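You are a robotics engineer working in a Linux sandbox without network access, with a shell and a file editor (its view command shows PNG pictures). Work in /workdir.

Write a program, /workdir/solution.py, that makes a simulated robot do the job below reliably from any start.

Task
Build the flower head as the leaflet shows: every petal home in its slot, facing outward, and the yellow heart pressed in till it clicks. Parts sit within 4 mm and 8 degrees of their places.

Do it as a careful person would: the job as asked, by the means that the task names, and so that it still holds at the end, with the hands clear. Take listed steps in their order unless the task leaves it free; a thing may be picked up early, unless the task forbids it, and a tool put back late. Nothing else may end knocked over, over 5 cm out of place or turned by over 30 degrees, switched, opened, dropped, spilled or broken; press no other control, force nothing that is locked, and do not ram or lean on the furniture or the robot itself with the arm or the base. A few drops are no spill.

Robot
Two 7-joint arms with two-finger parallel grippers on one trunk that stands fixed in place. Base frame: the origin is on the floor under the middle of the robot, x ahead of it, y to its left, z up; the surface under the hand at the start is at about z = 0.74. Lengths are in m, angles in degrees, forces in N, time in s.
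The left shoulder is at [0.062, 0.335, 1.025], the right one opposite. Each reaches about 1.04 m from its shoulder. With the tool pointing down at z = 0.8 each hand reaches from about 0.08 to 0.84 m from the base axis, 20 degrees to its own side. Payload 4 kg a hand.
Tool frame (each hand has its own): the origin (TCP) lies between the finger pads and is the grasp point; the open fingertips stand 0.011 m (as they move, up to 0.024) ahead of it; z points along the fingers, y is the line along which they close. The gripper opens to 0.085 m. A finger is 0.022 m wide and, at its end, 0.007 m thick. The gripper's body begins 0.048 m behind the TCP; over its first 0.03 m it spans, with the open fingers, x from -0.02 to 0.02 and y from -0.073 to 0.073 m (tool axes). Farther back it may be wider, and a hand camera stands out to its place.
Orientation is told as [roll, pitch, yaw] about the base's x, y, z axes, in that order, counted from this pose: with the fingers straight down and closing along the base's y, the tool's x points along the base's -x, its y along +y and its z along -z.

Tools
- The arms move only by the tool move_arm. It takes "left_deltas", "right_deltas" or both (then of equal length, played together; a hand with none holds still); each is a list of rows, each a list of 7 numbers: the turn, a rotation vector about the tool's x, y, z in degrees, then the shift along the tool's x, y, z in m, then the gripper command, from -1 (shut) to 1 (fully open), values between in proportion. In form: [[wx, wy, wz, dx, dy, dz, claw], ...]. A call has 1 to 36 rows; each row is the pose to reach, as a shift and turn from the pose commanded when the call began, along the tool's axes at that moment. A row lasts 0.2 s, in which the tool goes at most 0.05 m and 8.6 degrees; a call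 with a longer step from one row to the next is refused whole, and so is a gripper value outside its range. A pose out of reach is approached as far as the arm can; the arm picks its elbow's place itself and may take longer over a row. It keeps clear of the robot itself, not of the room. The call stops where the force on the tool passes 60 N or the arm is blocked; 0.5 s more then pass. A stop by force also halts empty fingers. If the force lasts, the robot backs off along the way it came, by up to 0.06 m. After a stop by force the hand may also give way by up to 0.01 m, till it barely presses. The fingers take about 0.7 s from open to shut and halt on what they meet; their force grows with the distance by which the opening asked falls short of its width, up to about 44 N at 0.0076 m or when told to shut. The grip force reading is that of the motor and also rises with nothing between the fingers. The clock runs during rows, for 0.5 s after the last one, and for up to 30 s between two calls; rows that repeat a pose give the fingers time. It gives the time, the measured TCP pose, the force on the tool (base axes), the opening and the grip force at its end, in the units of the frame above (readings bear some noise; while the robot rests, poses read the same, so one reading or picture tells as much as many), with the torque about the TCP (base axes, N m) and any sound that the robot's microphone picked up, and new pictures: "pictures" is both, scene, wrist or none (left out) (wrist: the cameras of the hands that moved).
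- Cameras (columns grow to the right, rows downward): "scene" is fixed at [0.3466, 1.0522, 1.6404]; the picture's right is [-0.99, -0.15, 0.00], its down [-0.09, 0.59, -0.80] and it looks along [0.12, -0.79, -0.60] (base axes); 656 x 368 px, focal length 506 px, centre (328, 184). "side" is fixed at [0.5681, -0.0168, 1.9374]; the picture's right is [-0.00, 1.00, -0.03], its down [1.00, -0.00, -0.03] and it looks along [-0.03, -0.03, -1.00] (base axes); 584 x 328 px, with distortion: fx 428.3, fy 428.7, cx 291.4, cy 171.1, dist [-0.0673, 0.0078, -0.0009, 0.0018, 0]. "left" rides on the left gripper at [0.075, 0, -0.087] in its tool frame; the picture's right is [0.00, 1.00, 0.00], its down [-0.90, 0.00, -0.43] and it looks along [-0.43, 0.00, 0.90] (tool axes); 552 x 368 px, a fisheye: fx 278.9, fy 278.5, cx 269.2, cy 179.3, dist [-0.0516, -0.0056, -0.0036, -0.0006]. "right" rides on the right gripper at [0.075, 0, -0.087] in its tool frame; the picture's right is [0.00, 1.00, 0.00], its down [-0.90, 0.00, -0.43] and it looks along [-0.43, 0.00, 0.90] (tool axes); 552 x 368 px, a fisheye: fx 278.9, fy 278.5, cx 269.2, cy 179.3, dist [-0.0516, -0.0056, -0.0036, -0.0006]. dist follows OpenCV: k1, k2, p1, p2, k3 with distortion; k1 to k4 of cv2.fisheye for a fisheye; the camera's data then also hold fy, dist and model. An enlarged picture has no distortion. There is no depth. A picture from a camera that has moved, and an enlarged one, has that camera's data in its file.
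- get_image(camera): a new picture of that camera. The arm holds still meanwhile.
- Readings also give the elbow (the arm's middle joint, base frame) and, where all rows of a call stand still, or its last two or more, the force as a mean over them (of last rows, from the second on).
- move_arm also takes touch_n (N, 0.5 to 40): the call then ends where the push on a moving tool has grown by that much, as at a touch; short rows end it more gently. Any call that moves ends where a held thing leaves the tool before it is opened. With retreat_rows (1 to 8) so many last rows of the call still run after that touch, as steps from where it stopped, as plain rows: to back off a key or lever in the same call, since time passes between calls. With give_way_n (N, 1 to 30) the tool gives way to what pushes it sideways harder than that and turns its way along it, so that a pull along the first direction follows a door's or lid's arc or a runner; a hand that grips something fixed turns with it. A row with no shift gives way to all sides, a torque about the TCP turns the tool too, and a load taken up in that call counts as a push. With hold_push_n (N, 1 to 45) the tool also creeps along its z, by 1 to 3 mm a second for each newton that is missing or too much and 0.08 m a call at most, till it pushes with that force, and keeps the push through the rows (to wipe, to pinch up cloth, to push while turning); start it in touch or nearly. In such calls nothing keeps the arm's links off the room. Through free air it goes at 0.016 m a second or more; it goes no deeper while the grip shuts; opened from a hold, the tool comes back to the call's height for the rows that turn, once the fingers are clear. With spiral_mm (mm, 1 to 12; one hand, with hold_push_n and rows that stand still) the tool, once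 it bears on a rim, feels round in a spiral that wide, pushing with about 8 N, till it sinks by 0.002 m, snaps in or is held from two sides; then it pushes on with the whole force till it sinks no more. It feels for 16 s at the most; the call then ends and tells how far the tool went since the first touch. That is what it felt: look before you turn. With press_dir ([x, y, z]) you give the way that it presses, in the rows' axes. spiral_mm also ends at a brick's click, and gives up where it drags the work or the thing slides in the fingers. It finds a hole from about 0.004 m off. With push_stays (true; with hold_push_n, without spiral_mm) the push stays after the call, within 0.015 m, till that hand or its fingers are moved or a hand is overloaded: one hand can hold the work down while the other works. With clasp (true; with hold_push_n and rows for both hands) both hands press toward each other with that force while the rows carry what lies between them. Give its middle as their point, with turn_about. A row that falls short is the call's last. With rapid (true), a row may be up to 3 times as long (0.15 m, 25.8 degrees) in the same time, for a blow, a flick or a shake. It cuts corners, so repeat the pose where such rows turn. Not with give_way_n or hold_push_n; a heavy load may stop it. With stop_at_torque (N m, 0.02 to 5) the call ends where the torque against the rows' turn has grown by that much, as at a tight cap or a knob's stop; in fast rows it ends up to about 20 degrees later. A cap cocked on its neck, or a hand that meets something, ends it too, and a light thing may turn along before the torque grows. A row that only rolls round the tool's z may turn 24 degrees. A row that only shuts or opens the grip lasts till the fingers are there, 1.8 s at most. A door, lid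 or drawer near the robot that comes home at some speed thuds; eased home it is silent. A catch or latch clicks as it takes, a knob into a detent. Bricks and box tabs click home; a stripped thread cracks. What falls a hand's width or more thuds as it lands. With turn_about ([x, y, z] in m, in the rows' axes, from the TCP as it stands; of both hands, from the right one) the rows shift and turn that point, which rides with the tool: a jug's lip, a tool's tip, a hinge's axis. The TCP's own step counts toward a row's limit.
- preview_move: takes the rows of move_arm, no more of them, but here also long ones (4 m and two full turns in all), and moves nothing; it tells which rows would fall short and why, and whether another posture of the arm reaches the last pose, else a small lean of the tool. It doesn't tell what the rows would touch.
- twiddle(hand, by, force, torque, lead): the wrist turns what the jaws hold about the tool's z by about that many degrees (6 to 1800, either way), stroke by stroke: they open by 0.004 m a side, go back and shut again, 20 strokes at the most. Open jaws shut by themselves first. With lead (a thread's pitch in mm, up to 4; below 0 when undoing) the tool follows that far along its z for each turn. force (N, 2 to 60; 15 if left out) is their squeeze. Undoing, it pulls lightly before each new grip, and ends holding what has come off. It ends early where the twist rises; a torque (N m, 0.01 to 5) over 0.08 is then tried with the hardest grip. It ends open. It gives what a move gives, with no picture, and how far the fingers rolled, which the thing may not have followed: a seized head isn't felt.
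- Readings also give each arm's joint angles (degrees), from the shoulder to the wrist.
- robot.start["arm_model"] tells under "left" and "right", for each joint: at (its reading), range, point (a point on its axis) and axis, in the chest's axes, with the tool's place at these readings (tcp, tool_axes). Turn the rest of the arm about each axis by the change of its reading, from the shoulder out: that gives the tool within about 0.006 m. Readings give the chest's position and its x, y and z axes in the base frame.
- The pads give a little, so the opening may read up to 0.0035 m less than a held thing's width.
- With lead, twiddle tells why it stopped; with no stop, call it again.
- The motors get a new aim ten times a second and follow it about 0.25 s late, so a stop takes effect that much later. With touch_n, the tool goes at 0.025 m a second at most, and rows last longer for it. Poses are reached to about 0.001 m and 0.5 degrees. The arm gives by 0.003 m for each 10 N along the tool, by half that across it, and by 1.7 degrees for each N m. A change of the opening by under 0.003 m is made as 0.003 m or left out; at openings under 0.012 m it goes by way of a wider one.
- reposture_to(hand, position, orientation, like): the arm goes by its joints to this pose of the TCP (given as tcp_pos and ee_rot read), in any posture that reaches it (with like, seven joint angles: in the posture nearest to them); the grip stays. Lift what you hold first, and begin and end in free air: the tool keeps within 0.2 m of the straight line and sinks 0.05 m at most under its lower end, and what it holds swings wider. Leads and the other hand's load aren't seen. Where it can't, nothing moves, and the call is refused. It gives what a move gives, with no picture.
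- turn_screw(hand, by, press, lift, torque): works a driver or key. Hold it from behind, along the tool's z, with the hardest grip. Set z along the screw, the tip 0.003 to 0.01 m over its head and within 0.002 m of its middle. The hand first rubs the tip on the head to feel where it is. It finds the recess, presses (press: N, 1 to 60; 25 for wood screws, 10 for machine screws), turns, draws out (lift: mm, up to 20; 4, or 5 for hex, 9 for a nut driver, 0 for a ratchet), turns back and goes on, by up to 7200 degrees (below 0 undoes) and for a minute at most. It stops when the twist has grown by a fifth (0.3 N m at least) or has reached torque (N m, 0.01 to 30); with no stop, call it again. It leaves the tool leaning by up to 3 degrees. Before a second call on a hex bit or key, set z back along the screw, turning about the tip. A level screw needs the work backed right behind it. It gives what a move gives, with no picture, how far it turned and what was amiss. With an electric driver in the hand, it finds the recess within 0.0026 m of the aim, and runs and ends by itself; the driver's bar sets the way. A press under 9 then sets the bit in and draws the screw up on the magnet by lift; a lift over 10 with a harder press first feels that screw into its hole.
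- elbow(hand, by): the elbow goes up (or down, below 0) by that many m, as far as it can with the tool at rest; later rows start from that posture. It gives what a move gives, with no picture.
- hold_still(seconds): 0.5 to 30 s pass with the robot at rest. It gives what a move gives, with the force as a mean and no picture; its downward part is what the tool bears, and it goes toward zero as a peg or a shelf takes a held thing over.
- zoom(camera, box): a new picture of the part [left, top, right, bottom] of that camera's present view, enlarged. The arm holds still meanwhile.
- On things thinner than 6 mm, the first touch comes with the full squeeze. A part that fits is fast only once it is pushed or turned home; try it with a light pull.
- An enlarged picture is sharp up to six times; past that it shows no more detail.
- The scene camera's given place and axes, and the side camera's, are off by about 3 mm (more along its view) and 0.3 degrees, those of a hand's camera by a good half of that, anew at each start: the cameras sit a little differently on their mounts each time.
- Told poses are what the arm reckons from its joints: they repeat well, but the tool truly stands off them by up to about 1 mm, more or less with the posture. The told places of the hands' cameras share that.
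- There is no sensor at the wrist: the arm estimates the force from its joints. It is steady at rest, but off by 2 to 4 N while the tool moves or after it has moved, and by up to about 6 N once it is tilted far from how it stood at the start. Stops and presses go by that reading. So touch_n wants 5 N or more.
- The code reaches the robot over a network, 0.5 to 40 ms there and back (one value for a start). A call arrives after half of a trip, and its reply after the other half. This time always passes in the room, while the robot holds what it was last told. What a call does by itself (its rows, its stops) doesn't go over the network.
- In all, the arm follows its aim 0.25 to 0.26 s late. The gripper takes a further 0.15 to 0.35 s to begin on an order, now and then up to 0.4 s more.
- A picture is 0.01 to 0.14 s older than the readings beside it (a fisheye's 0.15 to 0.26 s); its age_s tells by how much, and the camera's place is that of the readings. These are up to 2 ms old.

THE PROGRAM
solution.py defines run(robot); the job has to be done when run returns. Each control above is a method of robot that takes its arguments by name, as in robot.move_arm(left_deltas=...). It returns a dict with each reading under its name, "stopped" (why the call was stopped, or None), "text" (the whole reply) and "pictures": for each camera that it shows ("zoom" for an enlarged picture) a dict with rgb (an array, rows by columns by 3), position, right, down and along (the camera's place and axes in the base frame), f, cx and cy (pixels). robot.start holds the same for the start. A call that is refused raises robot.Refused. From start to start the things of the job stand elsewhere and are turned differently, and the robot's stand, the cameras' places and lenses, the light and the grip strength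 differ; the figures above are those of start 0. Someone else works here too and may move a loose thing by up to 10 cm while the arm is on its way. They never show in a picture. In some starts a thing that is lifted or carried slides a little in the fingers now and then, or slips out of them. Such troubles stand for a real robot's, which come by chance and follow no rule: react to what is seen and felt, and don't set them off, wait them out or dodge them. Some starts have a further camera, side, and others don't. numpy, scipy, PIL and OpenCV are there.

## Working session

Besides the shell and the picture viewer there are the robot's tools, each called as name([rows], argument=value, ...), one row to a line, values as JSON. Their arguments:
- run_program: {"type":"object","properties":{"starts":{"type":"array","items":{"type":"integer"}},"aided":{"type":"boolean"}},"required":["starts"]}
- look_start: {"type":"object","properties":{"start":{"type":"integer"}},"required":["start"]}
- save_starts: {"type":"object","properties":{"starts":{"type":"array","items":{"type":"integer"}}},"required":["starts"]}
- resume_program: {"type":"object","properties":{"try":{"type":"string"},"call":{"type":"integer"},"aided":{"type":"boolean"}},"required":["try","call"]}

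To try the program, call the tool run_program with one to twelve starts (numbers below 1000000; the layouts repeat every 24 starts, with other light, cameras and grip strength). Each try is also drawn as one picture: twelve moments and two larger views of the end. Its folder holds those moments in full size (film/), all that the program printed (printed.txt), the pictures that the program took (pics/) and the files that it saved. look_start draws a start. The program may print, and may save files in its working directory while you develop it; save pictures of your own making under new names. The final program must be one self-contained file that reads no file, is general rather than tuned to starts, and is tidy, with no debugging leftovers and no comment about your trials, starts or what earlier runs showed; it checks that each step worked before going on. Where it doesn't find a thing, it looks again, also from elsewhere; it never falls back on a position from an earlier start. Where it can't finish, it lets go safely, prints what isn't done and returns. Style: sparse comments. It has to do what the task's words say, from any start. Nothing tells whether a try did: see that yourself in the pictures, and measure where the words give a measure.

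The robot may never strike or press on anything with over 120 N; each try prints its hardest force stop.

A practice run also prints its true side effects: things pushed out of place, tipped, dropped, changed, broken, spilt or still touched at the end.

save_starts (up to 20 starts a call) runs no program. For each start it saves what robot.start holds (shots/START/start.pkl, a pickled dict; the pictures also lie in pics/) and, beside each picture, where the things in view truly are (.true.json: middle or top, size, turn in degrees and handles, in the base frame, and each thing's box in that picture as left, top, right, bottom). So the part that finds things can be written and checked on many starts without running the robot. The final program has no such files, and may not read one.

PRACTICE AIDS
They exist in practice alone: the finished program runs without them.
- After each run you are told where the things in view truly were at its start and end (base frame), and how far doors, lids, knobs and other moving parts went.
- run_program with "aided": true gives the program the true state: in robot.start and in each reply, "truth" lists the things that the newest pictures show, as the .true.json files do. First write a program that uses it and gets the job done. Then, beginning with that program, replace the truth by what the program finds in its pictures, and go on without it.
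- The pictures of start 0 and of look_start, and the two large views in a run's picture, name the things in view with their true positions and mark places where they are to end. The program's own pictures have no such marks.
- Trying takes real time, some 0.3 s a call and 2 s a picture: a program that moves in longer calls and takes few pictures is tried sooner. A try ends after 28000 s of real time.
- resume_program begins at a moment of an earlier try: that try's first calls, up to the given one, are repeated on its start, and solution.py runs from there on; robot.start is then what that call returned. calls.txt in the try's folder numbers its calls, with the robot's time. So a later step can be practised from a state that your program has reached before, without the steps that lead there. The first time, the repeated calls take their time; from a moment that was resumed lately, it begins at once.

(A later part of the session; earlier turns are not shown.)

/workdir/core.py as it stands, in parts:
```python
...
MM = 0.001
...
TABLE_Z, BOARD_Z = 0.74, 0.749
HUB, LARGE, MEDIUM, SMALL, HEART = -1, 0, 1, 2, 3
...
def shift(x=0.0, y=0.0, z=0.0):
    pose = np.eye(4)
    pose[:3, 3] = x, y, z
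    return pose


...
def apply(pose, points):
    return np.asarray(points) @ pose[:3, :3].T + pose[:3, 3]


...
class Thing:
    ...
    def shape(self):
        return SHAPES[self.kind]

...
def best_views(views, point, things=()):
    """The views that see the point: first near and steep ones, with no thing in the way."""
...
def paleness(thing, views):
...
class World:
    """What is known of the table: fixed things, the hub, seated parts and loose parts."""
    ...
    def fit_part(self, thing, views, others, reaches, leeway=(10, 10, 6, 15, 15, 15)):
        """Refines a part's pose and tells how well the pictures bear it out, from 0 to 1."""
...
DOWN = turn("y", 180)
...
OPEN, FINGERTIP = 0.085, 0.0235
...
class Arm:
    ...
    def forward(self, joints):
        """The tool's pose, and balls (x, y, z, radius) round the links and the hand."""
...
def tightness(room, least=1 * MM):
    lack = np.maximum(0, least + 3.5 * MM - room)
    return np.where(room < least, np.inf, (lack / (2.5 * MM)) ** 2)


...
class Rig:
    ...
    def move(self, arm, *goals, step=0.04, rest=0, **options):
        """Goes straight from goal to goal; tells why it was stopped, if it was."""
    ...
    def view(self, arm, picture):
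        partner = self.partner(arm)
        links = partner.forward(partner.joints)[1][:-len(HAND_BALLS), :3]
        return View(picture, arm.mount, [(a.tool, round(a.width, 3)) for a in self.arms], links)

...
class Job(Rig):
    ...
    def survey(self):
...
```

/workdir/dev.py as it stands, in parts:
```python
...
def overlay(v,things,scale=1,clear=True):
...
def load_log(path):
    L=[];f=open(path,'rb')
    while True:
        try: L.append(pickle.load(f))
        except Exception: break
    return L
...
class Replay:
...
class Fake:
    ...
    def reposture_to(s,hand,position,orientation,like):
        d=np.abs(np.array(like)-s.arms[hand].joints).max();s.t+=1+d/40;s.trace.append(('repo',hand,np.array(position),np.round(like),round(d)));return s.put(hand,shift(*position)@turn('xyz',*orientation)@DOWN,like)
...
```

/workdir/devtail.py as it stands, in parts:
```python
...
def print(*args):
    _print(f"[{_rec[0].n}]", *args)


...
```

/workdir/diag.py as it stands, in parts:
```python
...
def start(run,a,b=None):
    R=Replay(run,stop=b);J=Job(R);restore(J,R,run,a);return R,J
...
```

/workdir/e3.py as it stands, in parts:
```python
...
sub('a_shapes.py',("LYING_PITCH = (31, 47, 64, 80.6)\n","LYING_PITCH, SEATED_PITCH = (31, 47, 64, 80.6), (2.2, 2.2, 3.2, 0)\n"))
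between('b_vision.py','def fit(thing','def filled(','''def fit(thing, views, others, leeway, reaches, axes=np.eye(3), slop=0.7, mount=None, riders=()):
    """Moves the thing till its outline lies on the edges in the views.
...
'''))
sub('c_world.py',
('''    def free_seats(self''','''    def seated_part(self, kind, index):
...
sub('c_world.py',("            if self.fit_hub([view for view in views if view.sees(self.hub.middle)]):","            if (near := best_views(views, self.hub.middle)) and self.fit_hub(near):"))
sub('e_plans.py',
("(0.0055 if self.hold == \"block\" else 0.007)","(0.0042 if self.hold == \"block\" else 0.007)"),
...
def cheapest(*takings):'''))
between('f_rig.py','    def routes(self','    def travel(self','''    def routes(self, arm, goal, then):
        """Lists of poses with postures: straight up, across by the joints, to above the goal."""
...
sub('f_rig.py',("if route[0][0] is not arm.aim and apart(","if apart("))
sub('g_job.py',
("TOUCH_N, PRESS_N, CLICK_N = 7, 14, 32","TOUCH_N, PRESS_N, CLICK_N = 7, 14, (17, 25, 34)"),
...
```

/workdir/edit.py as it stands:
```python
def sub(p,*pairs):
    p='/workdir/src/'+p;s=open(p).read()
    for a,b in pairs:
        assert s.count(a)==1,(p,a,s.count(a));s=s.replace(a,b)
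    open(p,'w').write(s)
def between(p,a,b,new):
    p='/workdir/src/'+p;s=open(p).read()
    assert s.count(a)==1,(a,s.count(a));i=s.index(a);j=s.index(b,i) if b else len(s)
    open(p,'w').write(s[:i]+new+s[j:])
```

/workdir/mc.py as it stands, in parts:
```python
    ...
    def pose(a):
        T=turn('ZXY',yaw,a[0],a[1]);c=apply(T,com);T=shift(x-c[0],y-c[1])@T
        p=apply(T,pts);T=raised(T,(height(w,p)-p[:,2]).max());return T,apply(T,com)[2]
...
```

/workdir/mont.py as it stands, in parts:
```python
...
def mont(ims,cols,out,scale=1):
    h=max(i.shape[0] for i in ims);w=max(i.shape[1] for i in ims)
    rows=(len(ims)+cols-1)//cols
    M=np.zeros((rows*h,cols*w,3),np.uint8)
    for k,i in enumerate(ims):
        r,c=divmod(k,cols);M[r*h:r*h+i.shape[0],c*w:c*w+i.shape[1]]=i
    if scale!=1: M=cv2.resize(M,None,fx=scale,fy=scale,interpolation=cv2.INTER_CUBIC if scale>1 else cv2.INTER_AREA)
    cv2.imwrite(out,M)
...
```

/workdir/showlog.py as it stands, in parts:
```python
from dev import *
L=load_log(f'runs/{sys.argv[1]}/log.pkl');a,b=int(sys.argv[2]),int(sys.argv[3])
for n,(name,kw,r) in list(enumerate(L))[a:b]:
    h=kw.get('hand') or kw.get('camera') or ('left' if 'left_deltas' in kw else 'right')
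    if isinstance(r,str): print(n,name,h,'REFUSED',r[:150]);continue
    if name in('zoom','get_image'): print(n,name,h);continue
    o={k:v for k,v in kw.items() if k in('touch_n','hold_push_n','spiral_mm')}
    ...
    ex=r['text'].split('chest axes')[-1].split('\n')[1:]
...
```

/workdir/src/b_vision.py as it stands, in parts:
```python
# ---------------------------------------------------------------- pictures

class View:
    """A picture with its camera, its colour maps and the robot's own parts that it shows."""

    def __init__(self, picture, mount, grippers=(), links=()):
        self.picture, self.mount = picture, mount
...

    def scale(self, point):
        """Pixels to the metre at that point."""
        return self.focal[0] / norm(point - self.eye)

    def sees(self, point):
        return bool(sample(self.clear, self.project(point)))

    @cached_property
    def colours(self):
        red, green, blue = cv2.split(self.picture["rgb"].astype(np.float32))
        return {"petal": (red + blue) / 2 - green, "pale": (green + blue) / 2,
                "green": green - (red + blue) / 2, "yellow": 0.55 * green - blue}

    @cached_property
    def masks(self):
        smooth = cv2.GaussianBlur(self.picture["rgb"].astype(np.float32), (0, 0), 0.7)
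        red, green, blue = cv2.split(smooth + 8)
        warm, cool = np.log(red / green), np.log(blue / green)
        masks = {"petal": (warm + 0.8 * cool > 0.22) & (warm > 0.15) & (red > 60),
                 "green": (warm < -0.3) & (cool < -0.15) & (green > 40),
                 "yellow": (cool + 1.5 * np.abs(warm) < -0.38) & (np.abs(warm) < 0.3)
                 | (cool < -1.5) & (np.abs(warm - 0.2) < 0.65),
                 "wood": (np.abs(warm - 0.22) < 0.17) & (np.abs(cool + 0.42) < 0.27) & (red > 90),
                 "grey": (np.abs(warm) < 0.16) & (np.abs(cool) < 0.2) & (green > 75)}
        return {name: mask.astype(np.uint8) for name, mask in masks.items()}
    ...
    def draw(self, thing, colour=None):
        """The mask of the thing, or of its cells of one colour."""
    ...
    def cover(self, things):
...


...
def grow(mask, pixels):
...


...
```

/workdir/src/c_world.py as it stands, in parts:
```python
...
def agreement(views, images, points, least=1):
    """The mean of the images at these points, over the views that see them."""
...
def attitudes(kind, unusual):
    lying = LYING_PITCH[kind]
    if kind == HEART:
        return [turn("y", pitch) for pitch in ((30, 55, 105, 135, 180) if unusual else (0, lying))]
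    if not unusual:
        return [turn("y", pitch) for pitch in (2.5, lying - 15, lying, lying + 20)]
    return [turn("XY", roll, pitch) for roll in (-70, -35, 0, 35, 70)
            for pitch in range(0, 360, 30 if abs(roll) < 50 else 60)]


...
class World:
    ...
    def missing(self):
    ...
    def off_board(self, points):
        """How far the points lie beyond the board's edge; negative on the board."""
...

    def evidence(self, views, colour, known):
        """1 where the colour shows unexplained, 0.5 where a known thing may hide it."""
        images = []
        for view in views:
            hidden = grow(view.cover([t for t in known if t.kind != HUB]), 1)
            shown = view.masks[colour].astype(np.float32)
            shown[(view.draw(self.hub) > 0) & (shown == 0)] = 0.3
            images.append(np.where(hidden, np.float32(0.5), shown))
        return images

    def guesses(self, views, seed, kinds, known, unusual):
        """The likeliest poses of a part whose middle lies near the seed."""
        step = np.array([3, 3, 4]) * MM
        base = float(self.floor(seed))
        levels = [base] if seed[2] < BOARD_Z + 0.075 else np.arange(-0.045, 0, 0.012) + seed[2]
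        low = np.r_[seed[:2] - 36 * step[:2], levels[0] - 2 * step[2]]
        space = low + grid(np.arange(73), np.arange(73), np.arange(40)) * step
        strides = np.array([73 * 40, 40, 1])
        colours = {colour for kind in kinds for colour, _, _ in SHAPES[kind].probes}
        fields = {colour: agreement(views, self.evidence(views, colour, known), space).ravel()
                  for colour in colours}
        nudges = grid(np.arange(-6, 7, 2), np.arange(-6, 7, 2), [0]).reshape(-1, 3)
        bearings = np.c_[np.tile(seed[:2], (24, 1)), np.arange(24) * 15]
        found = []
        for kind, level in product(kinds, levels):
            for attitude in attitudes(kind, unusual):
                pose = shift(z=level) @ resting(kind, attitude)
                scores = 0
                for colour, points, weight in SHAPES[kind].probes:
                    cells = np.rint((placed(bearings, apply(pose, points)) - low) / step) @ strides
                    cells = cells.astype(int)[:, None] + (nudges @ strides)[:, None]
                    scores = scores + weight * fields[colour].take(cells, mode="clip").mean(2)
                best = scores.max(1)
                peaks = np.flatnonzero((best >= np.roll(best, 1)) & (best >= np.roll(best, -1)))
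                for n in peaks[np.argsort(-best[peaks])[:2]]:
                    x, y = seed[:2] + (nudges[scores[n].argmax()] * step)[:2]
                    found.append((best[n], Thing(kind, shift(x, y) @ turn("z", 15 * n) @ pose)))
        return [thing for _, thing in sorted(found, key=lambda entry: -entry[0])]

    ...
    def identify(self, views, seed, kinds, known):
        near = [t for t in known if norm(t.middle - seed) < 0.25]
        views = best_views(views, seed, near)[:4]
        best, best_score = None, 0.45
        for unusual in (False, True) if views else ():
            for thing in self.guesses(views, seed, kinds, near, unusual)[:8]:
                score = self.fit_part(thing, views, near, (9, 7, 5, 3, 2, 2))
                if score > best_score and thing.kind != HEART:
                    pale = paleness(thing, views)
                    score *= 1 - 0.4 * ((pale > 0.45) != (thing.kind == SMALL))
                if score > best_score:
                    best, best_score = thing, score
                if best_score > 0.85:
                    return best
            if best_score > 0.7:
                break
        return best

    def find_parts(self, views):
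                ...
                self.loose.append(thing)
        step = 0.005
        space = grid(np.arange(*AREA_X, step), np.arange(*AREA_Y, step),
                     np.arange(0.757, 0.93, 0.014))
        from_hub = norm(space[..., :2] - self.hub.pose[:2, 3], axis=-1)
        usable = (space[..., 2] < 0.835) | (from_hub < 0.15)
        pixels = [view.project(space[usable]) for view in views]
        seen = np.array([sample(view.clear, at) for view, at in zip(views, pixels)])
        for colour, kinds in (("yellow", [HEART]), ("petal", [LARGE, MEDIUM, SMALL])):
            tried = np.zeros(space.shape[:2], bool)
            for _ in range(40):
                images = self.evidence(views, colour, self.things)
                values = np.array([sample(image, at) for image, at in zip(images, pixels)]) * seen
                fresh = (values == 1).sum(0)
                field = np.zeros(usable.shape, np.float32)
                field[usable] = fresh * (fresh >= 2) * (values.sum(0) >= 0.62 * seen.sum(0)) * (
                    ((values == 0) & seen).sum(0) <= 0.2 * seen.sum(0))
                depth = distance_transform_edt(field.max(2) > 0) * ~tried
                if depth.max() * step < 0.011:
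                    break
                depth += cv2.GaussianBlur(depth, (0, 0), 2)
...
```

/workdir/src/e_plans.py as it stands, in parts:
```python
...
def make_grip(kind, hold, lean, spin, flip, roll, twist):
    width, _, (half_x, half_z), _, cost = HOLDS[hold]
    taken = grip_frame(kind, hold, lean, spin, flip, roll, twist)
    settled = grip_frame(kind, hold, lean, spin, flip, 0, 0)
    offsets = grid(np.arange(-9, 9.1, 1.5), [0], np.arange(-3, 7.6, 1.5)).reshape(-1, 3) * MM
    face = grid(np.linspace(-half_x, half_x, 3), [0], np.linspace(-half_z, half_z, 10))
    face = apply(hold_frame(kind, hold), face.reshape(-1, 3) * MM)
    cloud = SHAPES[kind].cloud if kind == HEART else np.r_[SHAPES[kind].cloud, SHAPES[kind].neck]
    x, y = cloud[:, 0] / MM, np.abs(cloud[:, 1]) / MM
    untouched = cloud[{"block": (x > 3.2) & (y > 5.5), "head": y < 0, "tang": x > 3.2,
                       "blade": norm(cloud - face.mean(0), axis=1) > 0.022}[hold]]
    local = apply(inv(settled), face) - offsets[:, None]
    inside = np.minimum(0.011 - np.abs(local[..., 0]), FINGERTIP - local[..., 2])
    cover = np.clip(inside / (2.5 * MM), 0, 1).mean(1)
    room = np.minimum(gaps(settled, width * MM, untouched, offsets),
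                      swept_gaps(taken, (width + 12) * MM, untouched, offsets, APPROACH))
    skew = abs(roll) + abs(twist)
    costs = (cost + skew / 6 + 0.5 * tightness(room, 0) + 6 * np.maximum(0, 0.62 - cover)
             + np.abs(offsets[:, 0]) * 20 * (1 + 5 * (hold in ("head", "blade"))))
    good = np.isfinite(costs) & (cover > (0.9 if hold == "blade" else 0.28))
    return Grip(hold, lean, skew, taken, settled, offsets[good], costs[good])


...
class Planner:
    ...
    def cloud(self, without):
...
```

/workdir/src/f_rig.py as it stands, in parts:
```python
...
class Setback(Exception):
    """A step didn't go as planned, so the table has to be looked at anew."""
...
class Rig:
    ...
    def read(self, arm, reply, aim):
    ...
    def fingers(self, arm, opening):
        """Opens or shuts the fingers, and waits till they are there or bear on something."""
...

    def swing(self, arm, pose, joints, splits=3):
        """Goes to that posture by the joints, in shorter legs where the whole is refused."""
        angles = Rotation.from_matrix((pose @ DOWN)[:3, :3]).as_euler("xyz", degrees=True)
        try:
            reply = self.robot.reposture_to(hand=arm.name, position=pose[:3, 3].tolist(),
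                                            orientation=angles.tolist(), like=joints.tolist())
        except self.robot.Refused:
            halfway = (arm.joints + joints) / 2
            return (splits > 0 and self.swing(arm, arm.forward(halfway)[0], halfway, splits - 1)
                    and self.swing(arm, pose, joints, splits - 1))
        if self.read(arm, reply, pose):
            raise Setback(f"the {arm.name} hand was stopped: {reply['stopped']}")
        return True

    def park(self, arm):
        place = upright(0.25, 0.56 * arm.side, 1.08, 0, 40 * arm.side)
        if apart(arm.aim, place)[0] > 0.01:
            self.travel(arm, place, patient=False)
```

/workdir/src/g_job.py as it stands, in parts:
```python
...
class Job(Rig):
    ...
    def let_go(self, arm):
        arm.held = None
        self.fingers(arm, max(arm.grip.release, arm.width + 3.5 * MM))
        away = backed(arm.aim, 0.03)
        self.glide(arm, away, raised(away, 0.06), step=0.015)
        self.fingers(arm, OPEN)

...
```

```bash
cd /workdir; cat edit.py t27.py; python3 - <<'EOF'
from edit import *
sub('b_vision.py',('''    @cached_property
    def clear(self):''','''    @cached_property
    def shades(self):
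        """The kind of part that each pixel's colour points to; the petals grow paler inward."""
        red, green, blue = cv2.split(cv2.GaussianBlur(self.picture["rgb"], (0, 0), 0.7) + 0.5)
        kinds = np.digitize((green + blue) / (2 * red), PALENESS) * self.masks["petal"]
        kinds[self.masks["yellow"] > 0] = HEART
        return cv2.erode(kinds.astype(np.uint8), np.ones((3, 3)))

    @cached_property
    def clear(self):'''),
('''# ---------------------------------------------------------------- pictures

''','''# ---------------------------------------------------------------- pictures

PALENESS = (0.21, 0.45)  # between the shades of large, medium and small petals


'''))
sub('c_world.py',('''            hidden = grow(view.cover([t for t in known if t.kind != HUB]), 1)
            shown = view.masks[colour].astype(np.float32)
            shown[(view.draw(self.hub) > 0) & (shown == 0)] = 0.3
            images.append(np.where(hidden, np.float32(0.5), shown))
''','''            image = view.masks[colour].astype(np.float32)
            image[(view.draw(self.hub) > 0) & (image == 0)] = 0.3
            for kind in range(len(RINGS)):
                hidden = grow(view.cover([t for t in known if t.kind == kind]), 1) > 0
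                image[hidden & ((view.shades <= kind) | (image < 1))] = 0.5
            images.append(image)
'''),
("(pale > 0.45)","(pale > PALENESS[1])"),
("for pitch in (2.5, lying - 15, lying, lying + 20)]","for pitch in np.linspace(2.5, lying + 20, 4 + (kind > LARGE))]"))
EOF
git diff --stat 2>/dev/null; grep -n "np.linspace(2.5" src/c_world.py
```

```text
def sub(p,*pairs):
    p='/workdir/src/'+p;s=open(p).read()
    for a,b in pairs:
        assert s.count(a)==1,(p,a,s.count(a));s=s.replace(a,b)
    open(p,'w').write(s)
def between(p,a,b,new):
    p='/workdir/src/'+p;s=open(p).read()
    assert s.count(a)==1,(a,s.count(a));i=s.index(a);j=s.index(b,i) if b else len(s)
    open(p,'w').write(s[:i]+new+s[j:])
from diag import *
for run in sys.argv[1:]:
    S=load_log(f'runs/{run}/states.pkl')
    for n,d in S:
        d=pickle.loads(d)
        if not d['stale'] or any(a.held for a in d['arms']): continue
        R,J=start(run,n) if n else (R:=Replay(run),Job(R))
        if os.environ.get("FIRST") and n: continue
        J.fingers=lambda arm,o:(setattr(arm,'opening',float(o)),J.move(arm,arm.aim))
        U=[]
        J.follow_up=lambda u:U.extend(u)
        try: J.survey()
        except BaseException as e: print(run,n,'ERR',repr(e));continue
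        c=Counter(t.kind for t in J.world.things)
        print(run,n,[c[k] for k in range(4)],'missing',J.world.missing(),'unexpl',[(tuple(int(x*1000) for x in p),k) for p,k in U][:4],flush=True)
98:        return [turn("y", pitch) for pitch in np.linspace(2.5, lying + 20, 4 + (kind > LARGE))]
```

```bash
cd /workdir; python3 - <<'EOF'
from edit import *
sub('c_world.py',("for pitch in np.linspace(2.5, lying + 20, 4 + (kind > LARGE))]","for pitch in (2.5, *range(lying + 17, 10, -17))]"))
EOF
sed -i 's/^        J.fingers=lambda/        if run<"024": J.fingers=lambda/' t27.py
python3 -c "import dev"
(time python3 t27.py 026_start35 026_start56 026_start50 026_start24 > v/r1.txt 2>&1) 2>&1 | grep real &
(time python3 t27.py 026_start30 026_start33 026_start49 026_start52 021_start0 021_start11 021_start32 021_start34 021_start6 023_start25 023_start26 023_start27 023_start28 023_start29 023_start31 > v/r2.txt 2>&1) 2>&1 | grep real; wait; cat v/r1.txt v/r2.txt | cut -c1-220
```

```text
real	5m43.890s
real	9m33.323s
026_start35 0 [7, 6, 5, 1] missing [] unexpl []
026_start35 644 [7, 6, 5, 1] missing [] unexpl [((425, -14, 771), [3])]
026_start35 684 [7, 6, 5, 1] missing [] unexpl []
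026_start35 724 [7, 6, 5, 1] missing [] unexpl []
026_start35 764 [7, 6, 5, 1] missing [] unexpl []
026_start35 804 [7, 6, 5, 1] missing [] unexpl []
026_start56 0 [7, 7, 5, 1] missing [] unexpl [((725, 285, 771), [0, 1, 2]), ((612, 424, 787), [1]), ((825, -454, 757), [0, 1, 2])]
026_start56 627 [7, 6, 5, 1] missing [] unexpl []
026_start56 741 [7, 6, 5, 1] missing [] unexpl []
026_start56 781 [7, 6, 5, 1] missing [] unexpl [((825, -454, 757), [0, 1, 2])]
026_start56 842 [7, 6, 5, 1] missing [] unexpl []
026_start50 0 [7, 6, 5, 1] missing [] unexpl [((345, 335, 785), [0, 1, 2]), ((710, 295, 757), [0, 1, 2])]
026_start50 88 [7, 6, 5, 1] missing [] unexpl [((710, 295, 757), [0, 1, 2])]
026_start50 543 [7, 6, 5, 1] missing [] unexpl []
026_start50 622 [7, 6, 5, 1] missing [] unexpl []
026_start50 707 [7, 6, 5, 1] missing [] unexpl [((425, -69, 757), [3])]
026_start24 0 [7, 8, 5, 1] missing [] unexpl []
026_start24 406 [7, 6, 5, 1] missing [] unexpl [((775, -554, 757), [0, 1, 2])]
026_start30 0 [6, 8, 5, 1] missing [0] unexpl [((650, -204, 813), [0, 1, 2]), ((396, 377, 790), [0]), ((790, -409, 771), [0, 1, 2])]
026_start33 0 [7, 7, 5, 1] missing [] unexpl [((355, 390, 785), [0, 1, 2])]
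026_start49 0 [7, 7, 5, 1] missing [] unexpl []
026_start52 0 [6, 7, 5, 1] missing [0] unexpl [((855, 245, 757), [0, 1, 2]), ((875, 276, 756), [0])]
026_start52 510 [7, 6, 4, 1] missing [2] unexpl [((435, -304, 757), [0, 1, 2]), ((455, -309, 757), [0, 1, 2]), ((425, -324, 757), [0, 1, 2]), ((415, -294, 757), [0, 1, 2])]
021_start0 0 [7, 6, 5, 1] missing [] unexpl []
021_start0 419 [7, 6, 5, 1] missing [] unexpl []
021_start11 0 [5, 12, 5, 1] missing [0] unexpl [((410, 290, 785), [0, 1, 2]), ((623, 185, 789), [0]), ((400, 452, 757), [0])]
021_start32 0 [7, 6, 5, 1] missing [] unexpl []
021_start32 492 [7, 6, 4, 1] missing [2] unexpl []
021_start32 683 [7, 6, 5, 1] missing [] unexpl []
021_start34 0 [7, 8, 5, 1] missing [] unexpl []
021_start6 0 [7, 6, 5, 1] missing [] unexpl []
023_start25 0 [7, 6, 5, 1] missing [] unexpl [((310, 510, 757), [0, 1, 2])]
023_start26 0 [7, 6, 5, 1] missing [] unexpl [((710, 295, 757), [0, 1, 2])]
023_start26 65 [7, 6, 5, 1] missing [] unexpl []
023_start27 0 [5, 13, 5, 1] missing [0] unexpl [((773, 135, 787), [0]), ((486, 410, 752), [0])]
023_start28 0 [7, 6, 5, 1] missing [] unexpl [((440, -309, 757), [0, 1, 2]), ((855, 245, 757), [0, 1, 2])]
023_start29 0 [7, 6, 5, 1] missing [] unexpl [((675, 430, 757), [0, 1, 2])]
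023_start31 0 [7, 7, 5, 1] missing [] unexpl []
023_start31 608 [7, 6, 5, 1] missing [] unexpl [((775, -504, 757), [0, 1, 2])]
023_start31 717 [7, 6, 5, 1] missing [] unexpl []
```

```bash
cd /workdir; python3 - <<'EOF'
from edit import *
between('c_world.py','    def evidence(','    def guesses(','''    def evidence(self, views, colour, known, kinds):
        """1 where the colour shows unexplained, 0.5 where a known thing may hide it.

        Where only one kind is sought, its shade also counts on top of the rings under it."""
        images = []
        for view in views:
            hidden = grow(view.cover([t for t in known if t.kind != HUB]), 1)
            if len(kinds) == 1:
                others = [t for t in known if t.kind >= kinds[0] or t in self.loose]
                hidden &= grow(view.cover(others), 1) | (view.shades != kinds[0])
            shown = view.masks[colour].astype(np.float32)
            shown[(view.draw(self.hub) > 0) & (shown == 0)] = 0.3
            images.append(np.where(hidden, np.float32(0.5), shown))
        return images

''')
sub('c_world.py',('''        fields = {colour: agreement(views, self.evidence(views, colour, known), space).ravel()
                  for colour in colours}
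''','''        fields = {colour: agreement(views, self.evidence(views, colour, known, kinds), space)
                  for colour in colours}
'''),
('''        for colour, kinds in (("yellow", [HEART]), ("petal", [LARGE, MEDIUM, SMALL])):
            tried = np.zeros(space.shape[:2], bool)
            for _ in range(40):
                images = self.evidence(views, colour, self.things)
''','''        for kinds in ([HEART], [LARGE, MEDIUM, SMALL], [MEDIUM], [SMALL]):
            colour, tried = SHAPES[kinds[0]].probes[0][0], np.zeros(space.shape[:2], bool)
            for _ in range(40):
                if len(kinds) == 1 and kinds[0] not in self.missing():
                    break
                images = self.evidence(views, colour, self.things, kinds)
'''))
EOF
python3 -c "import dev"
(time python3 t27.py 026_start35 026_start56 026_start50 026_start24 023_start28 023_start29 023_start31 > v/r1.txt 2>&1) 2>&1 | grep real &
(time python3 t27.py 026_start30 026_start33 026_start49 026_start52 021_start0 021_start11 021_start32 021_start34 021_start6 023_start25 023_start26 023_start27  > v/r2.txt 2>&1) 2>&1 | grep real; wait; cat v/r1.txt v/r2.txt | cut -c1-220
```

```text
real	5m44.229s
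real	7m10.770s
026_start35 0 [7, 6, 5, 1] missing [] unexpl []
026_start35 644 [7, 6, 5, 1] missing [] unexpl []
026_start35 684 [7, 6, 5, 1] missing [] unexpl []
026_start35 724 [7, 6, 5, 1] missing [] unexpl []
026_start35 764 [7, 6, 5, 1] missing [] unexpl []
026_start35 804 [7, 6, 5, 1] missing [] unexpl []
026_start56 0 [7, 6, 5, 1] missing [] unexpl [((825, -454, 757), [0, 1, 2])]
026_start56 627 [7, 6, 5, 1] missing [] unexpl []
026_start56 741 [7, 6, 5, 1] missing [] unexpl []
026_start56 781 [7, 6, 5, 1] missing [] unexpl [((825, -454, 757), [0, 1, 2])]
026_start56 842 [7, 6, 5, 1] missing [] unexpl []
026_start50 0 [7, 6, 5, 1] missing [] unexpl []
026_start50 88 [7, 6, 5, 1] missing [] unexpl []
026_start50 543 [7, 6, 5, 1] missing [] unexpl []
026_start50 622 [7, 6, 5, 1] missing [] unexpl []
026_start50 707 [7, 6, 5, 1] missing [] unexpl []
026_start24 0 [7, 6, 5, 1] missing [] unexpl []
026_start24 406 [7, 6, 5, 1] missing [] unexpl [((775, -554, 757), [0, 1, 2])]
023_start28 0 [7, 6, 5, 1] missing [] unexpl [((440, -309, 757), [0, 1, 2])]
023_start29 0 [7, 6, 5, 1] missing [] unexpl []
023_start31 0 [7, 6, 5, 1] missing [] unexpl []
023_start31 608 [7, 6, 5, 1] missing [] unexpl [((775, -504, 757), [0, 1, 2])]
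023_start31 717 [7, 6, 5, 1] missing [] unexpl []
026_start30 0 [7, 6, 5, 1] missing [] unexpl [((790, -409, 771), [0, 1, 2])]
026_start33 0 [7, 6, 5, 1] missing [] unexpl [((675, -404, 757), [0, 1, 2])]
026_start49 0 [7, 7, 5, 1] missing [] unexpl []
026_start52 0 [7, 6, 5, 1] missing [] unexpl []
026_start52 510 [7, 6, 5, 1] missing [] unexpl [((435, -304, 757), [0, 1, 2]), ((455, -309, 757), [0, 1, 2]), ((425, -324, 757), [0, 1, 2]), ((415, -294, 757), [0, 1, 2])]
021_start0 0 [7, 6, 5, 1] missing [] unexpl []
021_start0 419 [7, 6, 5, 1] missing [] unexpl []
021_start11 0 [7, 6, 5, 1] missing [] unexpl []
021_start32 0 [7, 6, 5, 1] missing [] unexpl []
021_start32 492 [7, 6, 4, 1] missing [2] unexpl []
021_start32 683 [7, 6, 5, 1] missing [] unexpl []
021_start34 0 [7, 6, 5, 1] missing [] unexpl []
021_start6 0 [7, 6, 5, 1] missing [] unexpl []
023_start25 0 [7, 6, 5, 1] missing [] unexpl []
023_start26 0 [7, 6, 5, 1] missing [] unexpl []
023_start26 65 [7, 6, 5, 1] missing [] unexpl []
023_start27 0 [7, 6, 5, 1] missing [] unexpl []
```

```bash
cd /workdir; grep found runs/026_start49/printed.txt | cut -c1-600; cat > t35.py <<'EOF'
from diag import *
run,n=sys.argv[1],int(sys.argv[2])
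R,J=start(run,n) if n else (R:=Replay(run),Job(R))
if run<"024": J.fingers=lambda arm,o:(setattr(arm,'opening',float(o)),J.move(arm,arm.aim))
V=[];fp=World.find_parts
def find_parts(s,views):
    V[:]=views;return fp(s,views)
World.find_parts=find_parts
J.follow_up=lambda u:None
J.survey();w=J.world
for t in w.loose:
    if not t.sunk:
        near=best_views(V,t.middle);print(t.kind,(t.middle*1000).round(),Rotation.from_matrix(t.pose[:3,:3]).as_euler('ZXY',degrees=True).round(),round(w.fit_part(replace(t),near,w.others(t),(3,2,2)),2),round(paleness(t,near),2))
mont([overlay(V[int(k)],w.things,1.5) for k in sys.argv[3].split(',')],2,'v/a.png',1)
EOF
python3 t35.py 026_start49 0 8,9,10,12
```

```text
[61] found {0: 7, 1: 7, 3: 1, 2: 5} [(3, [420.0, 254.0, 764.0], [-135.0, 0.0, 80.0]), (0, [299.0, 506.0, 754.0], [11.0, -10.0, 32.0]), (1, [758.0, -258.0, 751.0], [-32.0, 0.0, 47.0]), (2, [314.0, -2.0, 758.0], [78.0, 0.0, 62.0]), (2, [377.0, -340.0, 758.0], [-19.0, -0.0, 62.0]), (2, [336.0, 94.0, 758.0], [179.0, 0.0, 68.0]), (2, [283.0, -93.0, 757.0], [-119.0, -0.0, 67.0]), (2, [281.0, -363.0, 756.0], [-100.0, 0.0, 67.0]), (1, [983.0, -623.0, 873.0], [-88.0, -15.0, 90.0])]
3 [396. 229. 770.] [-135.    0.   80.] 0.9 0.0
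0 [351. 516. 754.] [ 11. -10.  32.] 0.95 0.14
1 [ 803. -287.  754.] [-32.   0.  47.] 0.92 0.26
2 [325.  48. 758.] [78.  0. 62.] 0.99 0.56
2 [ 425. -357.  758.] [-19.  -0.  62.] 0.94 0.55
2 [286.  95. 753.] [179.   0.  68.] 0.98 0.57
2 [ 258. -138.  753.] [-119.   -0.   67.] 0.93 0.56
2 [ 272. -413.  752.] [-100.    0.   67.] 0.95 0.57
1 [ 975. -664.  840.] [-88. -15.  90.] 0.79 0.07
```

View /workdir/v/a.png

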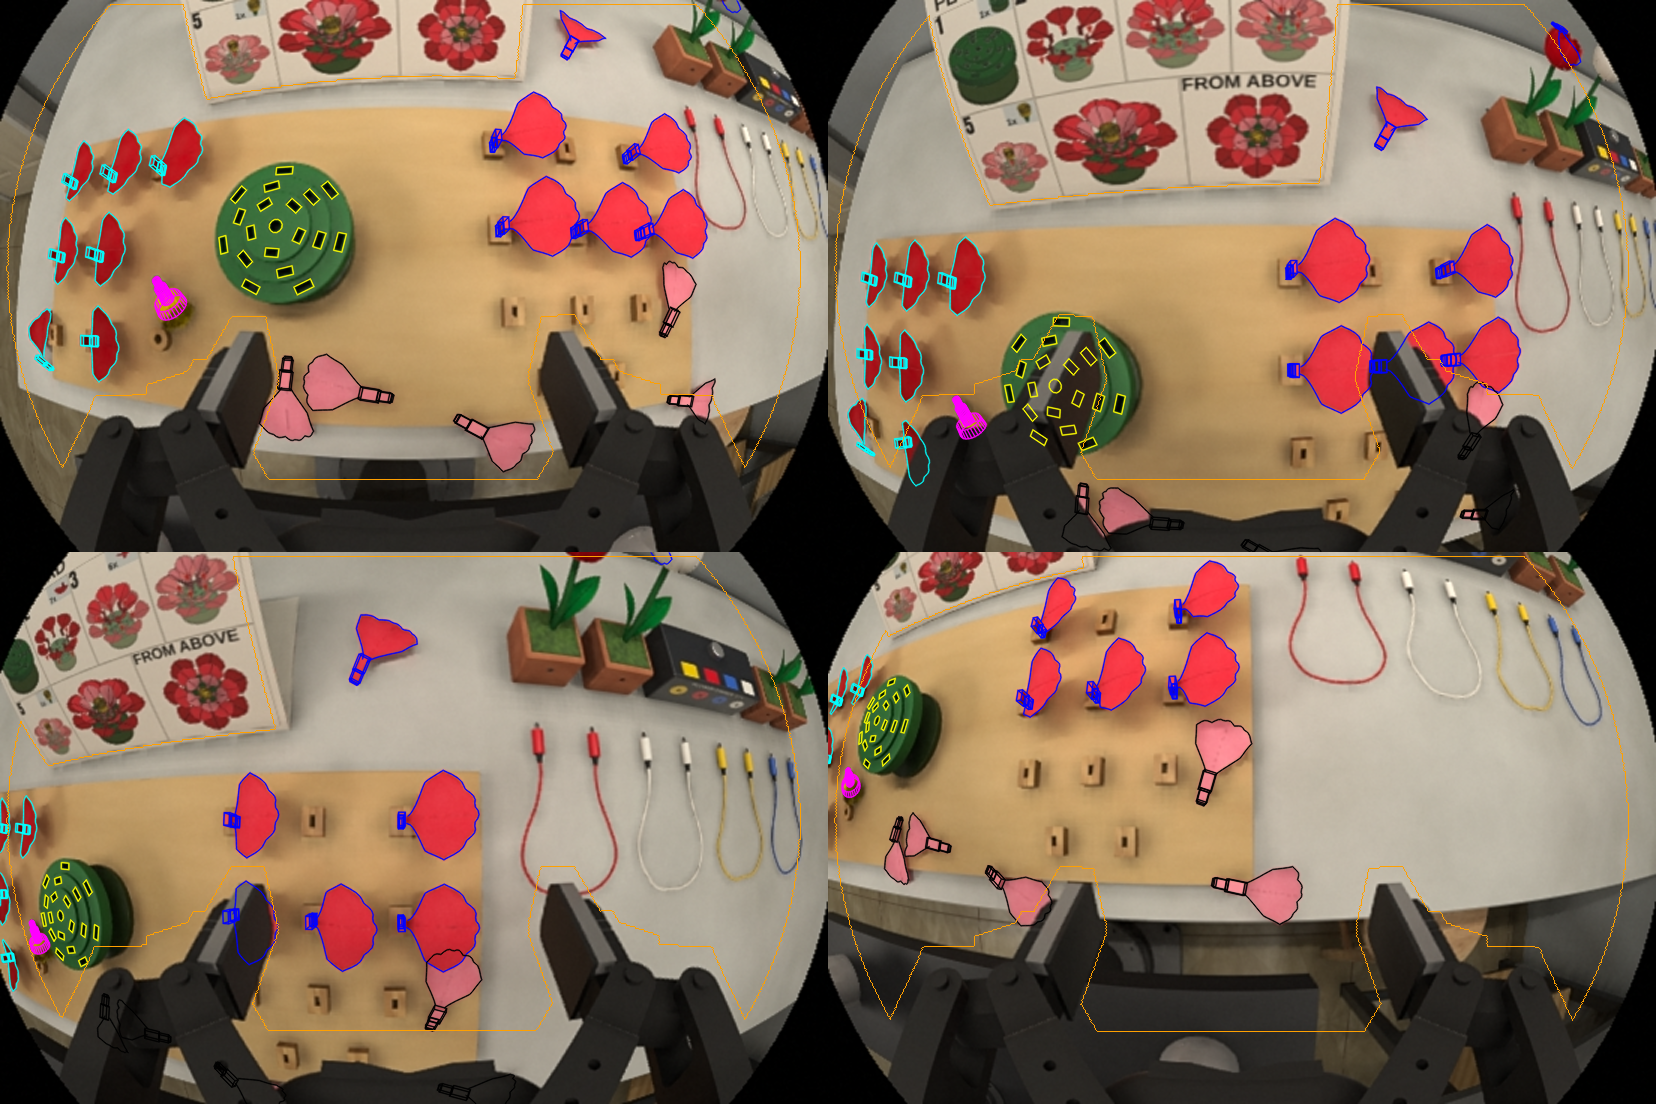

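```bash
cd /workdir; python3 - <<'EOF'
from edit import *
sub('c_world.py',('''                score = self.fit_part(thing, views, near, (9, 7, 5, 3, 2, 2))
''','''                score = self.fit_part(thing, views, near, (9, 7, 5, 3, 2, 2))
                if self.off_board(thing.middle) > 0.05 and thing.cloud[:, 2].min() > BOARD_Z + 0.02:
                    continue  # nothing there for it to lie on
'''))
sub('g_job.py',('''        arm.held = None
        self.fingers(arm, max(arm.grip.release, arm.width + 3.5 * MM))
        away''','''        arm.held, gripped = None, arm.width
        for extra in (0, 3.5, 7, 11):  # petals on both sides can keep the fingers from parting
            self.fingers(arm, max(arm.grip.release, gripped + 3.5 * MM) + extra * MM)
            if arm.width > gripped + 2 * MM:
                break
        away'''))
sub('e_plans.py',('''    costs = (cost + skew / 6 + 0.5 * tightness(room, 0) + 6 * np.maximum(0, 0.62 - cover)
             + np.abs(offsets[:, 0]) * 20 * (1 + 5 * (hold in ("head", "blade"))))
''','''    costs = (cost + skew / 6 + 0.5 * tightness(room, 0) + 6 * np.maximum(0, 0.62 - cover)
             + np.abs(offsets[:, 0]) * 20 * (1 + 5 * (hold in ("head", "blade"))))
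'''))
between('f_rig.py','    def swing(','    def park(','''    def swing(self, arm, pose, joints, splits=3):
        """Goes to that posture by the joints, in shorter legs where the way bends or is refused."""
        postures = np.linspace(arm.joints, joints, 5)
        way = np.array([arm.forward(posture)[0] for posture in postures])
        bend = way[:, :3, 3] - np.linspace(way[0, :3, 3], way[-1, :3, 3], 5)
        if not splits or (norm(bend, axis=1).max() < 0.15 and bend[:, 2].min() > -0.04):
            angles = Rotation.from_matrix((pose @ DOWN)[:3, :3]).as_euler("xyz", degrees=True)
            with suppress(self.robot.Refused):
                reply = self.robot.reposture_to(hand=arm.name, position=pose[:3, 3].tolist(),
                                                orientation=angles.tolist(), like=joints.tolist())
                if self.read(arm, reply, pose):
                    raise Setback(f"the {arm.name} hand was stopped: {reply['stopped']}")
                return True
        return (splits > 0 and self.swing(arm, way[2], postures[2], splits - 1)
                and self.swing(arm, pose, joints, splits - 1))

''')
EOF
cat > t36.py <<'EOF'
from dev import *
for kind in (1,2):
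  for lean in (0,10,20):
    g=make_grip(kind,'block',lean,0,0,0,0);print('kind',kind,'lean',lean)
    rows=[]
    for o,c in zip(g.offsets,g.costs):
        tip=apply(g.settled@shift(*o),[0,0,FINGERTIP])*1000
        rows.append((c,o[0]*1000,o[2]*1000,tip[0],tip[2]))
    for r in sorted(rows)[:9]: print('  ',np.round(r,2))
EOF
python3 t36.py | tail -30
```

```text
kind 2 lean 0
   [ 0.65  7.5   6.   -7.5   4.  ]
   [ 0.65  7.5   7.5  -7.5   2.5 ]
   [ 0.89  7.5   4.5  -7.5   5.5 ]
   [ 1.1  9.   7.5 -9.   2.5]
   [ 1.3  9.   6.  -9.   4. ]
   [ 1.33  7.5   3.   -7.5   7.  ]
   [ 1.58  9.    4.5  -9.    5.5 ]
   [ 1.65  7.5   1.5  -7.5   8.5 ]
   [ 1.86  9.    3.   -9.    7.  ]
kind 2 lean 10
   [ 0.58  7.5   7.5  -6.08  1.31]
   [ 0.74  7.5   6.   -6.34  2.79]
   [ 1.06  9.    7.5  -7.56  1.05]
   [ 1.1   6.    4.5  -5.13  4.53]
   [ 1.1   6.    6.   -4.87  3.05]
   [ 1.1   6.    7.5  -4.61  1.57]
   [ 1.19  7.5   4.5  -6.6   4.27]
   [ 1.42  9.    6.   -7.82  2.53]
   [ 1.47  6.    3.   -5.39  6.  ]
kind 2 lean 20
   [ 0.56  7.5   7.5  -4.48  0.39]
   [ 1.01  7.5   6.   -5.    1.8 ]
   [ 1.1   6.    6.   -3.59  2.31]
   [ 1.1   6.    7.5  -3.07  0.9 ]
   [ 1.27  9.    7.5  -5.89 -0.13]
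   [ 1.28  6.    4.5  -4.1   3.72]
   [ 1.49  7.5   4.5  -5.51  3.21]
   [ 1.72  9.    6.   -6.41  1.28]
   [ 1.77  6.    3.   -4.61  5.13]
```

```bash
cd /workdir; python3 - <<'EOF'
from edit import *
sub('e_plans.py',('''    costs = (cost + skew / 6 + 0.5 * tightness(room, 0) + 6 * np.maximum(0, 0.62 - cover)
''','''    wanted = 0.5 if kind == SMALL else 0.62  # the inner ring has no room for a deep grip
    costs = (cost + skew / 6 + 0.5 * tightness(room, 0) + 6 * np.maximum(0, wanted - cover)
'''))
EOF
python3 t36.py | tail -30 | head -20; awk 'length>100' src/*.py; python3 - <<'EOF'
from dev import *
for run in ('026_start35','026_start52','026_start24'):
    print(run,[n for n,d in load_log(f'runs/{run}/states.pkl')])
EOF
grep -n "" runs/026_start52/printed.txt | sed -n '36,62p' | cut -c1-200; python3 showlog.py 026_start52 470 500 | cut -c1-170
```

```text
kind 2 lean 0
   [ 0.38  9.    7.5  -9.    2.5 ]
   [ 0.58  9.    6.   -9.    4.  ]
   [ 0.65  7.5   3.   -7.5   7.  ]
   [ 0.65  7.5   4.5  -7.5   5.5 ]
   [ 0.65  7.5   6.   -7.5   4.  ]
   [ 0.65  7.5   7.5  -7.5   2.5 ]
   [ 0.86  9.    4.5  -9.    5.5 ]
   [ 0.93  7.5   1.5  -7.5   8.5 ]
   [ 1.14  9.    3.   -9.    7.  ]
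kind 2 lean 10
   [ 0.34  9.    7.5  -7.56  1.05]
   [ 0.58  7.5   4.5  -6.6   4.27]
   [ 0.58  7.5   6.   -6.34  2.79]
   [ 0.58  7.5   7.5  -6.08  1.31]
   [ 0.7   9.    6.   -7.82  2.53]
   [ 0.86  7.5   3.   -6.87  5.74]
   [ 1.08  9.    4.5  -8.08  4.01]
   [ 1.1   6.    3.   -5.39  6.  ]
   [ 1.1   6.    4.5  -5.13  4.53]
026_start35 [0, 60, 72, 90, 102, 120, 130, 146, 156, 170, 180, 194, 204, 222, 232, 248, 258, 272, 282, 296, 305, 315, 333, 343, 357, 367, 383, 393, 407, 417, 433, 443, 459, 468, 478, 492, 503, 519, 532, 548, 558, 576, 587, 605, 615, 644, 684, 684, 724, 724, 764, 764, 804, 804, 844]
026_start52 [0, 60, 70, 88, 98, 114, 124, 138, 148, 164, 174, 188, 198, 214, 224, 238, 248, 266, 276, 293, 304, 314, 332, 342, 358, 368, 382, 392, 406, 416, 432, 442, 458, 467, 477, 495, 510, 559, 571, 589, 602, 620, 630, 646, 656, 674, 684, 693, 708, 719, 737, 747, 754, 769, 778, 790, 807, 816]
026_start24 [0, 60, 72, 90, 100, 116, 126, 140, 150, 164, 174, 188, 198, 212, 222, 236, 246, 262, 273, 283, 301, 312, 328, 338, 352, 363, 377, 388, 406, 406, 447, 457, 473, 484, 486, 496, 512, 522, 540, 550, 568, 578, 598, 610, 626, 638, 656, 666, 682, 693, 703, 721, 732]
36:[354] in [ 0.5  0.1 -0.2]
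37:[358] PICK right medium petal True block -10 0 12 [7.5 0.  1.5] 2.1 True
38:[373] hover True 0.34 74.0 [ 1.4 -0.1  0.7 -0.2  0.5 -0.1]
39:[378] in [ 0.9 -0.6 -0.1]
40:[382] PICK right medium petal True block -10 0 12 [7.5 0.  1.5] 2.1 True
41:[397] hover True 0.91 103.0 [ 1.3  0.   0.9 -0.6  0.9  0.1]
42:[402] in [0.5 0.2 0.2]
43:[406] PICK right medium petal True block -10 0 12 [7.5 0.  1.5] 2.1 True
44:[423] hover True 0.93 126.0 [ 0.5  0.   0.6 -0.2  0.  -0.2]
45:[428] in [ 0.7  0.3 -0.5]
46:[432] PICK right medium petal True block 0 0 2 [7.5 0.  0. ] 2.6 True
47:[449] hover True 0.92 118.0 [-0.  -0.1 -0.1 -1.3 -0.3  0.2]
48:[454] in [ 0.6 -0.3 -0.3]
49:[467] PICK left small petal False block 0 4 62 [7.5 0.  4.5] 3.4 True
50:[485] look_down FAILED
51:[485] hub again
52:[495] Setback: the hub has been moved.
53:[501] hover True 0.97 33.0 [-0.5  0.  -0.6 -0.   0.2  0. ]
54:[506] in [ 0.3 -0.2 -0.4]
55:[550] unexplained [array([ 435., -305.,  757.]), array([ 455., -310.,  757.]), array([ 425., -325.,  757.]), array([ 415., -295.,  757.])] missing [2]
56:[559] look_for [ 425. -325.  757.] (2, array([ 424.8, -304.2,  758. ]))
57:[559] found {3: 1, 2: 4} [(3, [665.0, 109.0, 763.0], [149.0, 0.0, 80.0]), (2, [537.0, -263.0, 758.0], [-27.0, -0.0, 61.0]), (2, [470.0, -452.0, 756.0], [145.0, 0.0, 67.0]), (2, [438.0, -267.0, 758.
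58:[559] PICK left small petal False block 10 0 57 [6.  0.  1.5] 4.7 True
59:[580] hover True 0.89 82.0 [-0.1  0.1 -0.3  0.5  0.  -0.8]
60:[585] in [ 0.3  0.3 -0.5]
61:[589] PICK left small petal False block 75 8 25 [-6.  0.  0.] 11.3 False
62:[620] laid
470 move l 5r [-72.9   3.   44. ] g85  [ 647.2 -103.   807.3] [-4.4, 62.0, 63.8] F [2.3, 2.1, 4.7] w 0.0857   
471 zoom left
472 move l 1r [ 0.  0. -0.] g29  [ 645.5 -103.5  804.1] [-4.0, 61.8, 64.1] F [-0.6, 2.1, 1.0] w 0.0284   
473 move l 2r [ 0.1 -0.3 14.7] g29  [ 640.9 -115.5  797.2] [-4.0, 61.9, 64.1] F [1.1, 4.0, -1.0] w 0.0284   
474 move l 9r [ 0.  0. 40.] g29 {'touch_n': 9} [ 627.7 -148.1  778.3] [-4.0, 61.9, 64.0] F [0.0, 1.2, -1.1] w 0.0284   
475 move l 1r [0. 0. 0.] g0  [ 628.  -148.1  778.9] [-4.1, 61.8, 64.0] F [-0.1, 0.9, -0.7] w 0.0133   
476 move l 2r [ 7.  -0.2 -3.8] g0  [ 628.7 -148.2  786.7] [-4.1, 61.8, 64.0] F [-0.7, 0.8, -2.9] w 0.0133   
477 move l 7r [ 65.7  -2.  -95.3] g0  [646.3 -98.7 889.3] [-3.9, 61.8, 64.1] F [0.2, 0.6, -1.4] w 0.0133   
478 repo r   [ 250.3 -560.1 1080.1] [0.0, 0.0, 140.0] F [0.2, -0.7, 1.6] w 0.0852   
479 move r 2r [0. 0. 0.] g85  [ 250.4 -560.1 1080.1] [0.1, 0.0, 140.1] F [0.1, -0.8, 1.6] w 0.0852   
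480 move l 3r [ 97.4  -3.3 -52.3] g0  [ 646.2  -98.7 1000.3] [-3.9, 61.7, 64.1] F [0.2, 0.7, -0.1] w 0.0133   
481 reposture_to left REFUSED it found no way there; nothing moved
482 repo l   [ 538.9 -119.8  964. ] [-12.9, 26.6, 27.5] F [0.5, 0.5, -1.3] w 0.0133   
483 repo l   [481.9 -62.2 999.7] [-0.2, 0.1, -4.6] F [1.5, -0.6, -2.6] w 0.0133   
484 move l 2r [-0.  -0.   4.4] g0  [481.9 -62.3 995.5] [-0.2, 0.1, -4.6] F [1.6, -0.6, 0.0] w 0.0133   
485 zoom left
486 get_image left
487 repo r   [ 317.9 -209.5 1060.5] [-0.2, -23.1, 45.4] F [0.4, -0.2, 0.8] w 0.0852   
488 move r 2r [ 0.  0. -0.] g85  [ 317.8 -209.5 1060.5] [-0.2, -23.1, 44.9] F [0.5, 0.2, 0.6] w 0.0852   
489 get_image right
490 repo r   [ 429.3 -266.7 1061. ] [0.0, -23.0, 80.1] F [0.3, 0.6, 0.5] w 0.0852   
491 move r 2r [-0.  0.  0.] g85  [ 429.2 -266.8 1061.1] [0.0, -23.0, 80.1] F [0.3, 0.7, 0.5] w 0.0852   
492 get_image right
493 repo r   [ 554.4 -250.4 1061. ] [0.2, -22.8, 114.7] F [-1.8, 0.0, 1.8] w 0.0852   
494 move r 2r [-0. -0.  0.] g85  [ 554.3 -250.4 1061. ] [0.2, -22.8, 114.7] F [-1.8, 0.0, 1.9] w 0.0852   
495 get_image right
496 repo l   [466.5 -50.4 995.6] [0.0, 0.2, 61.2] F [0.8, -0.7, 0.1] w 0.0133   
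497 move l 2r [0. 0. 0.] g0  [466.4 -50.4 995.6] [0.0, 0.2, 61.1] F [0.9, -0.7, 0.2] w 0.0133   
498 zoom left
499 repo r   [ 554.5 -272.3 1028.1] [0.1, -41.9, 115.1] F [-2.7, 1.6, 2.2] w 0.0852   
```

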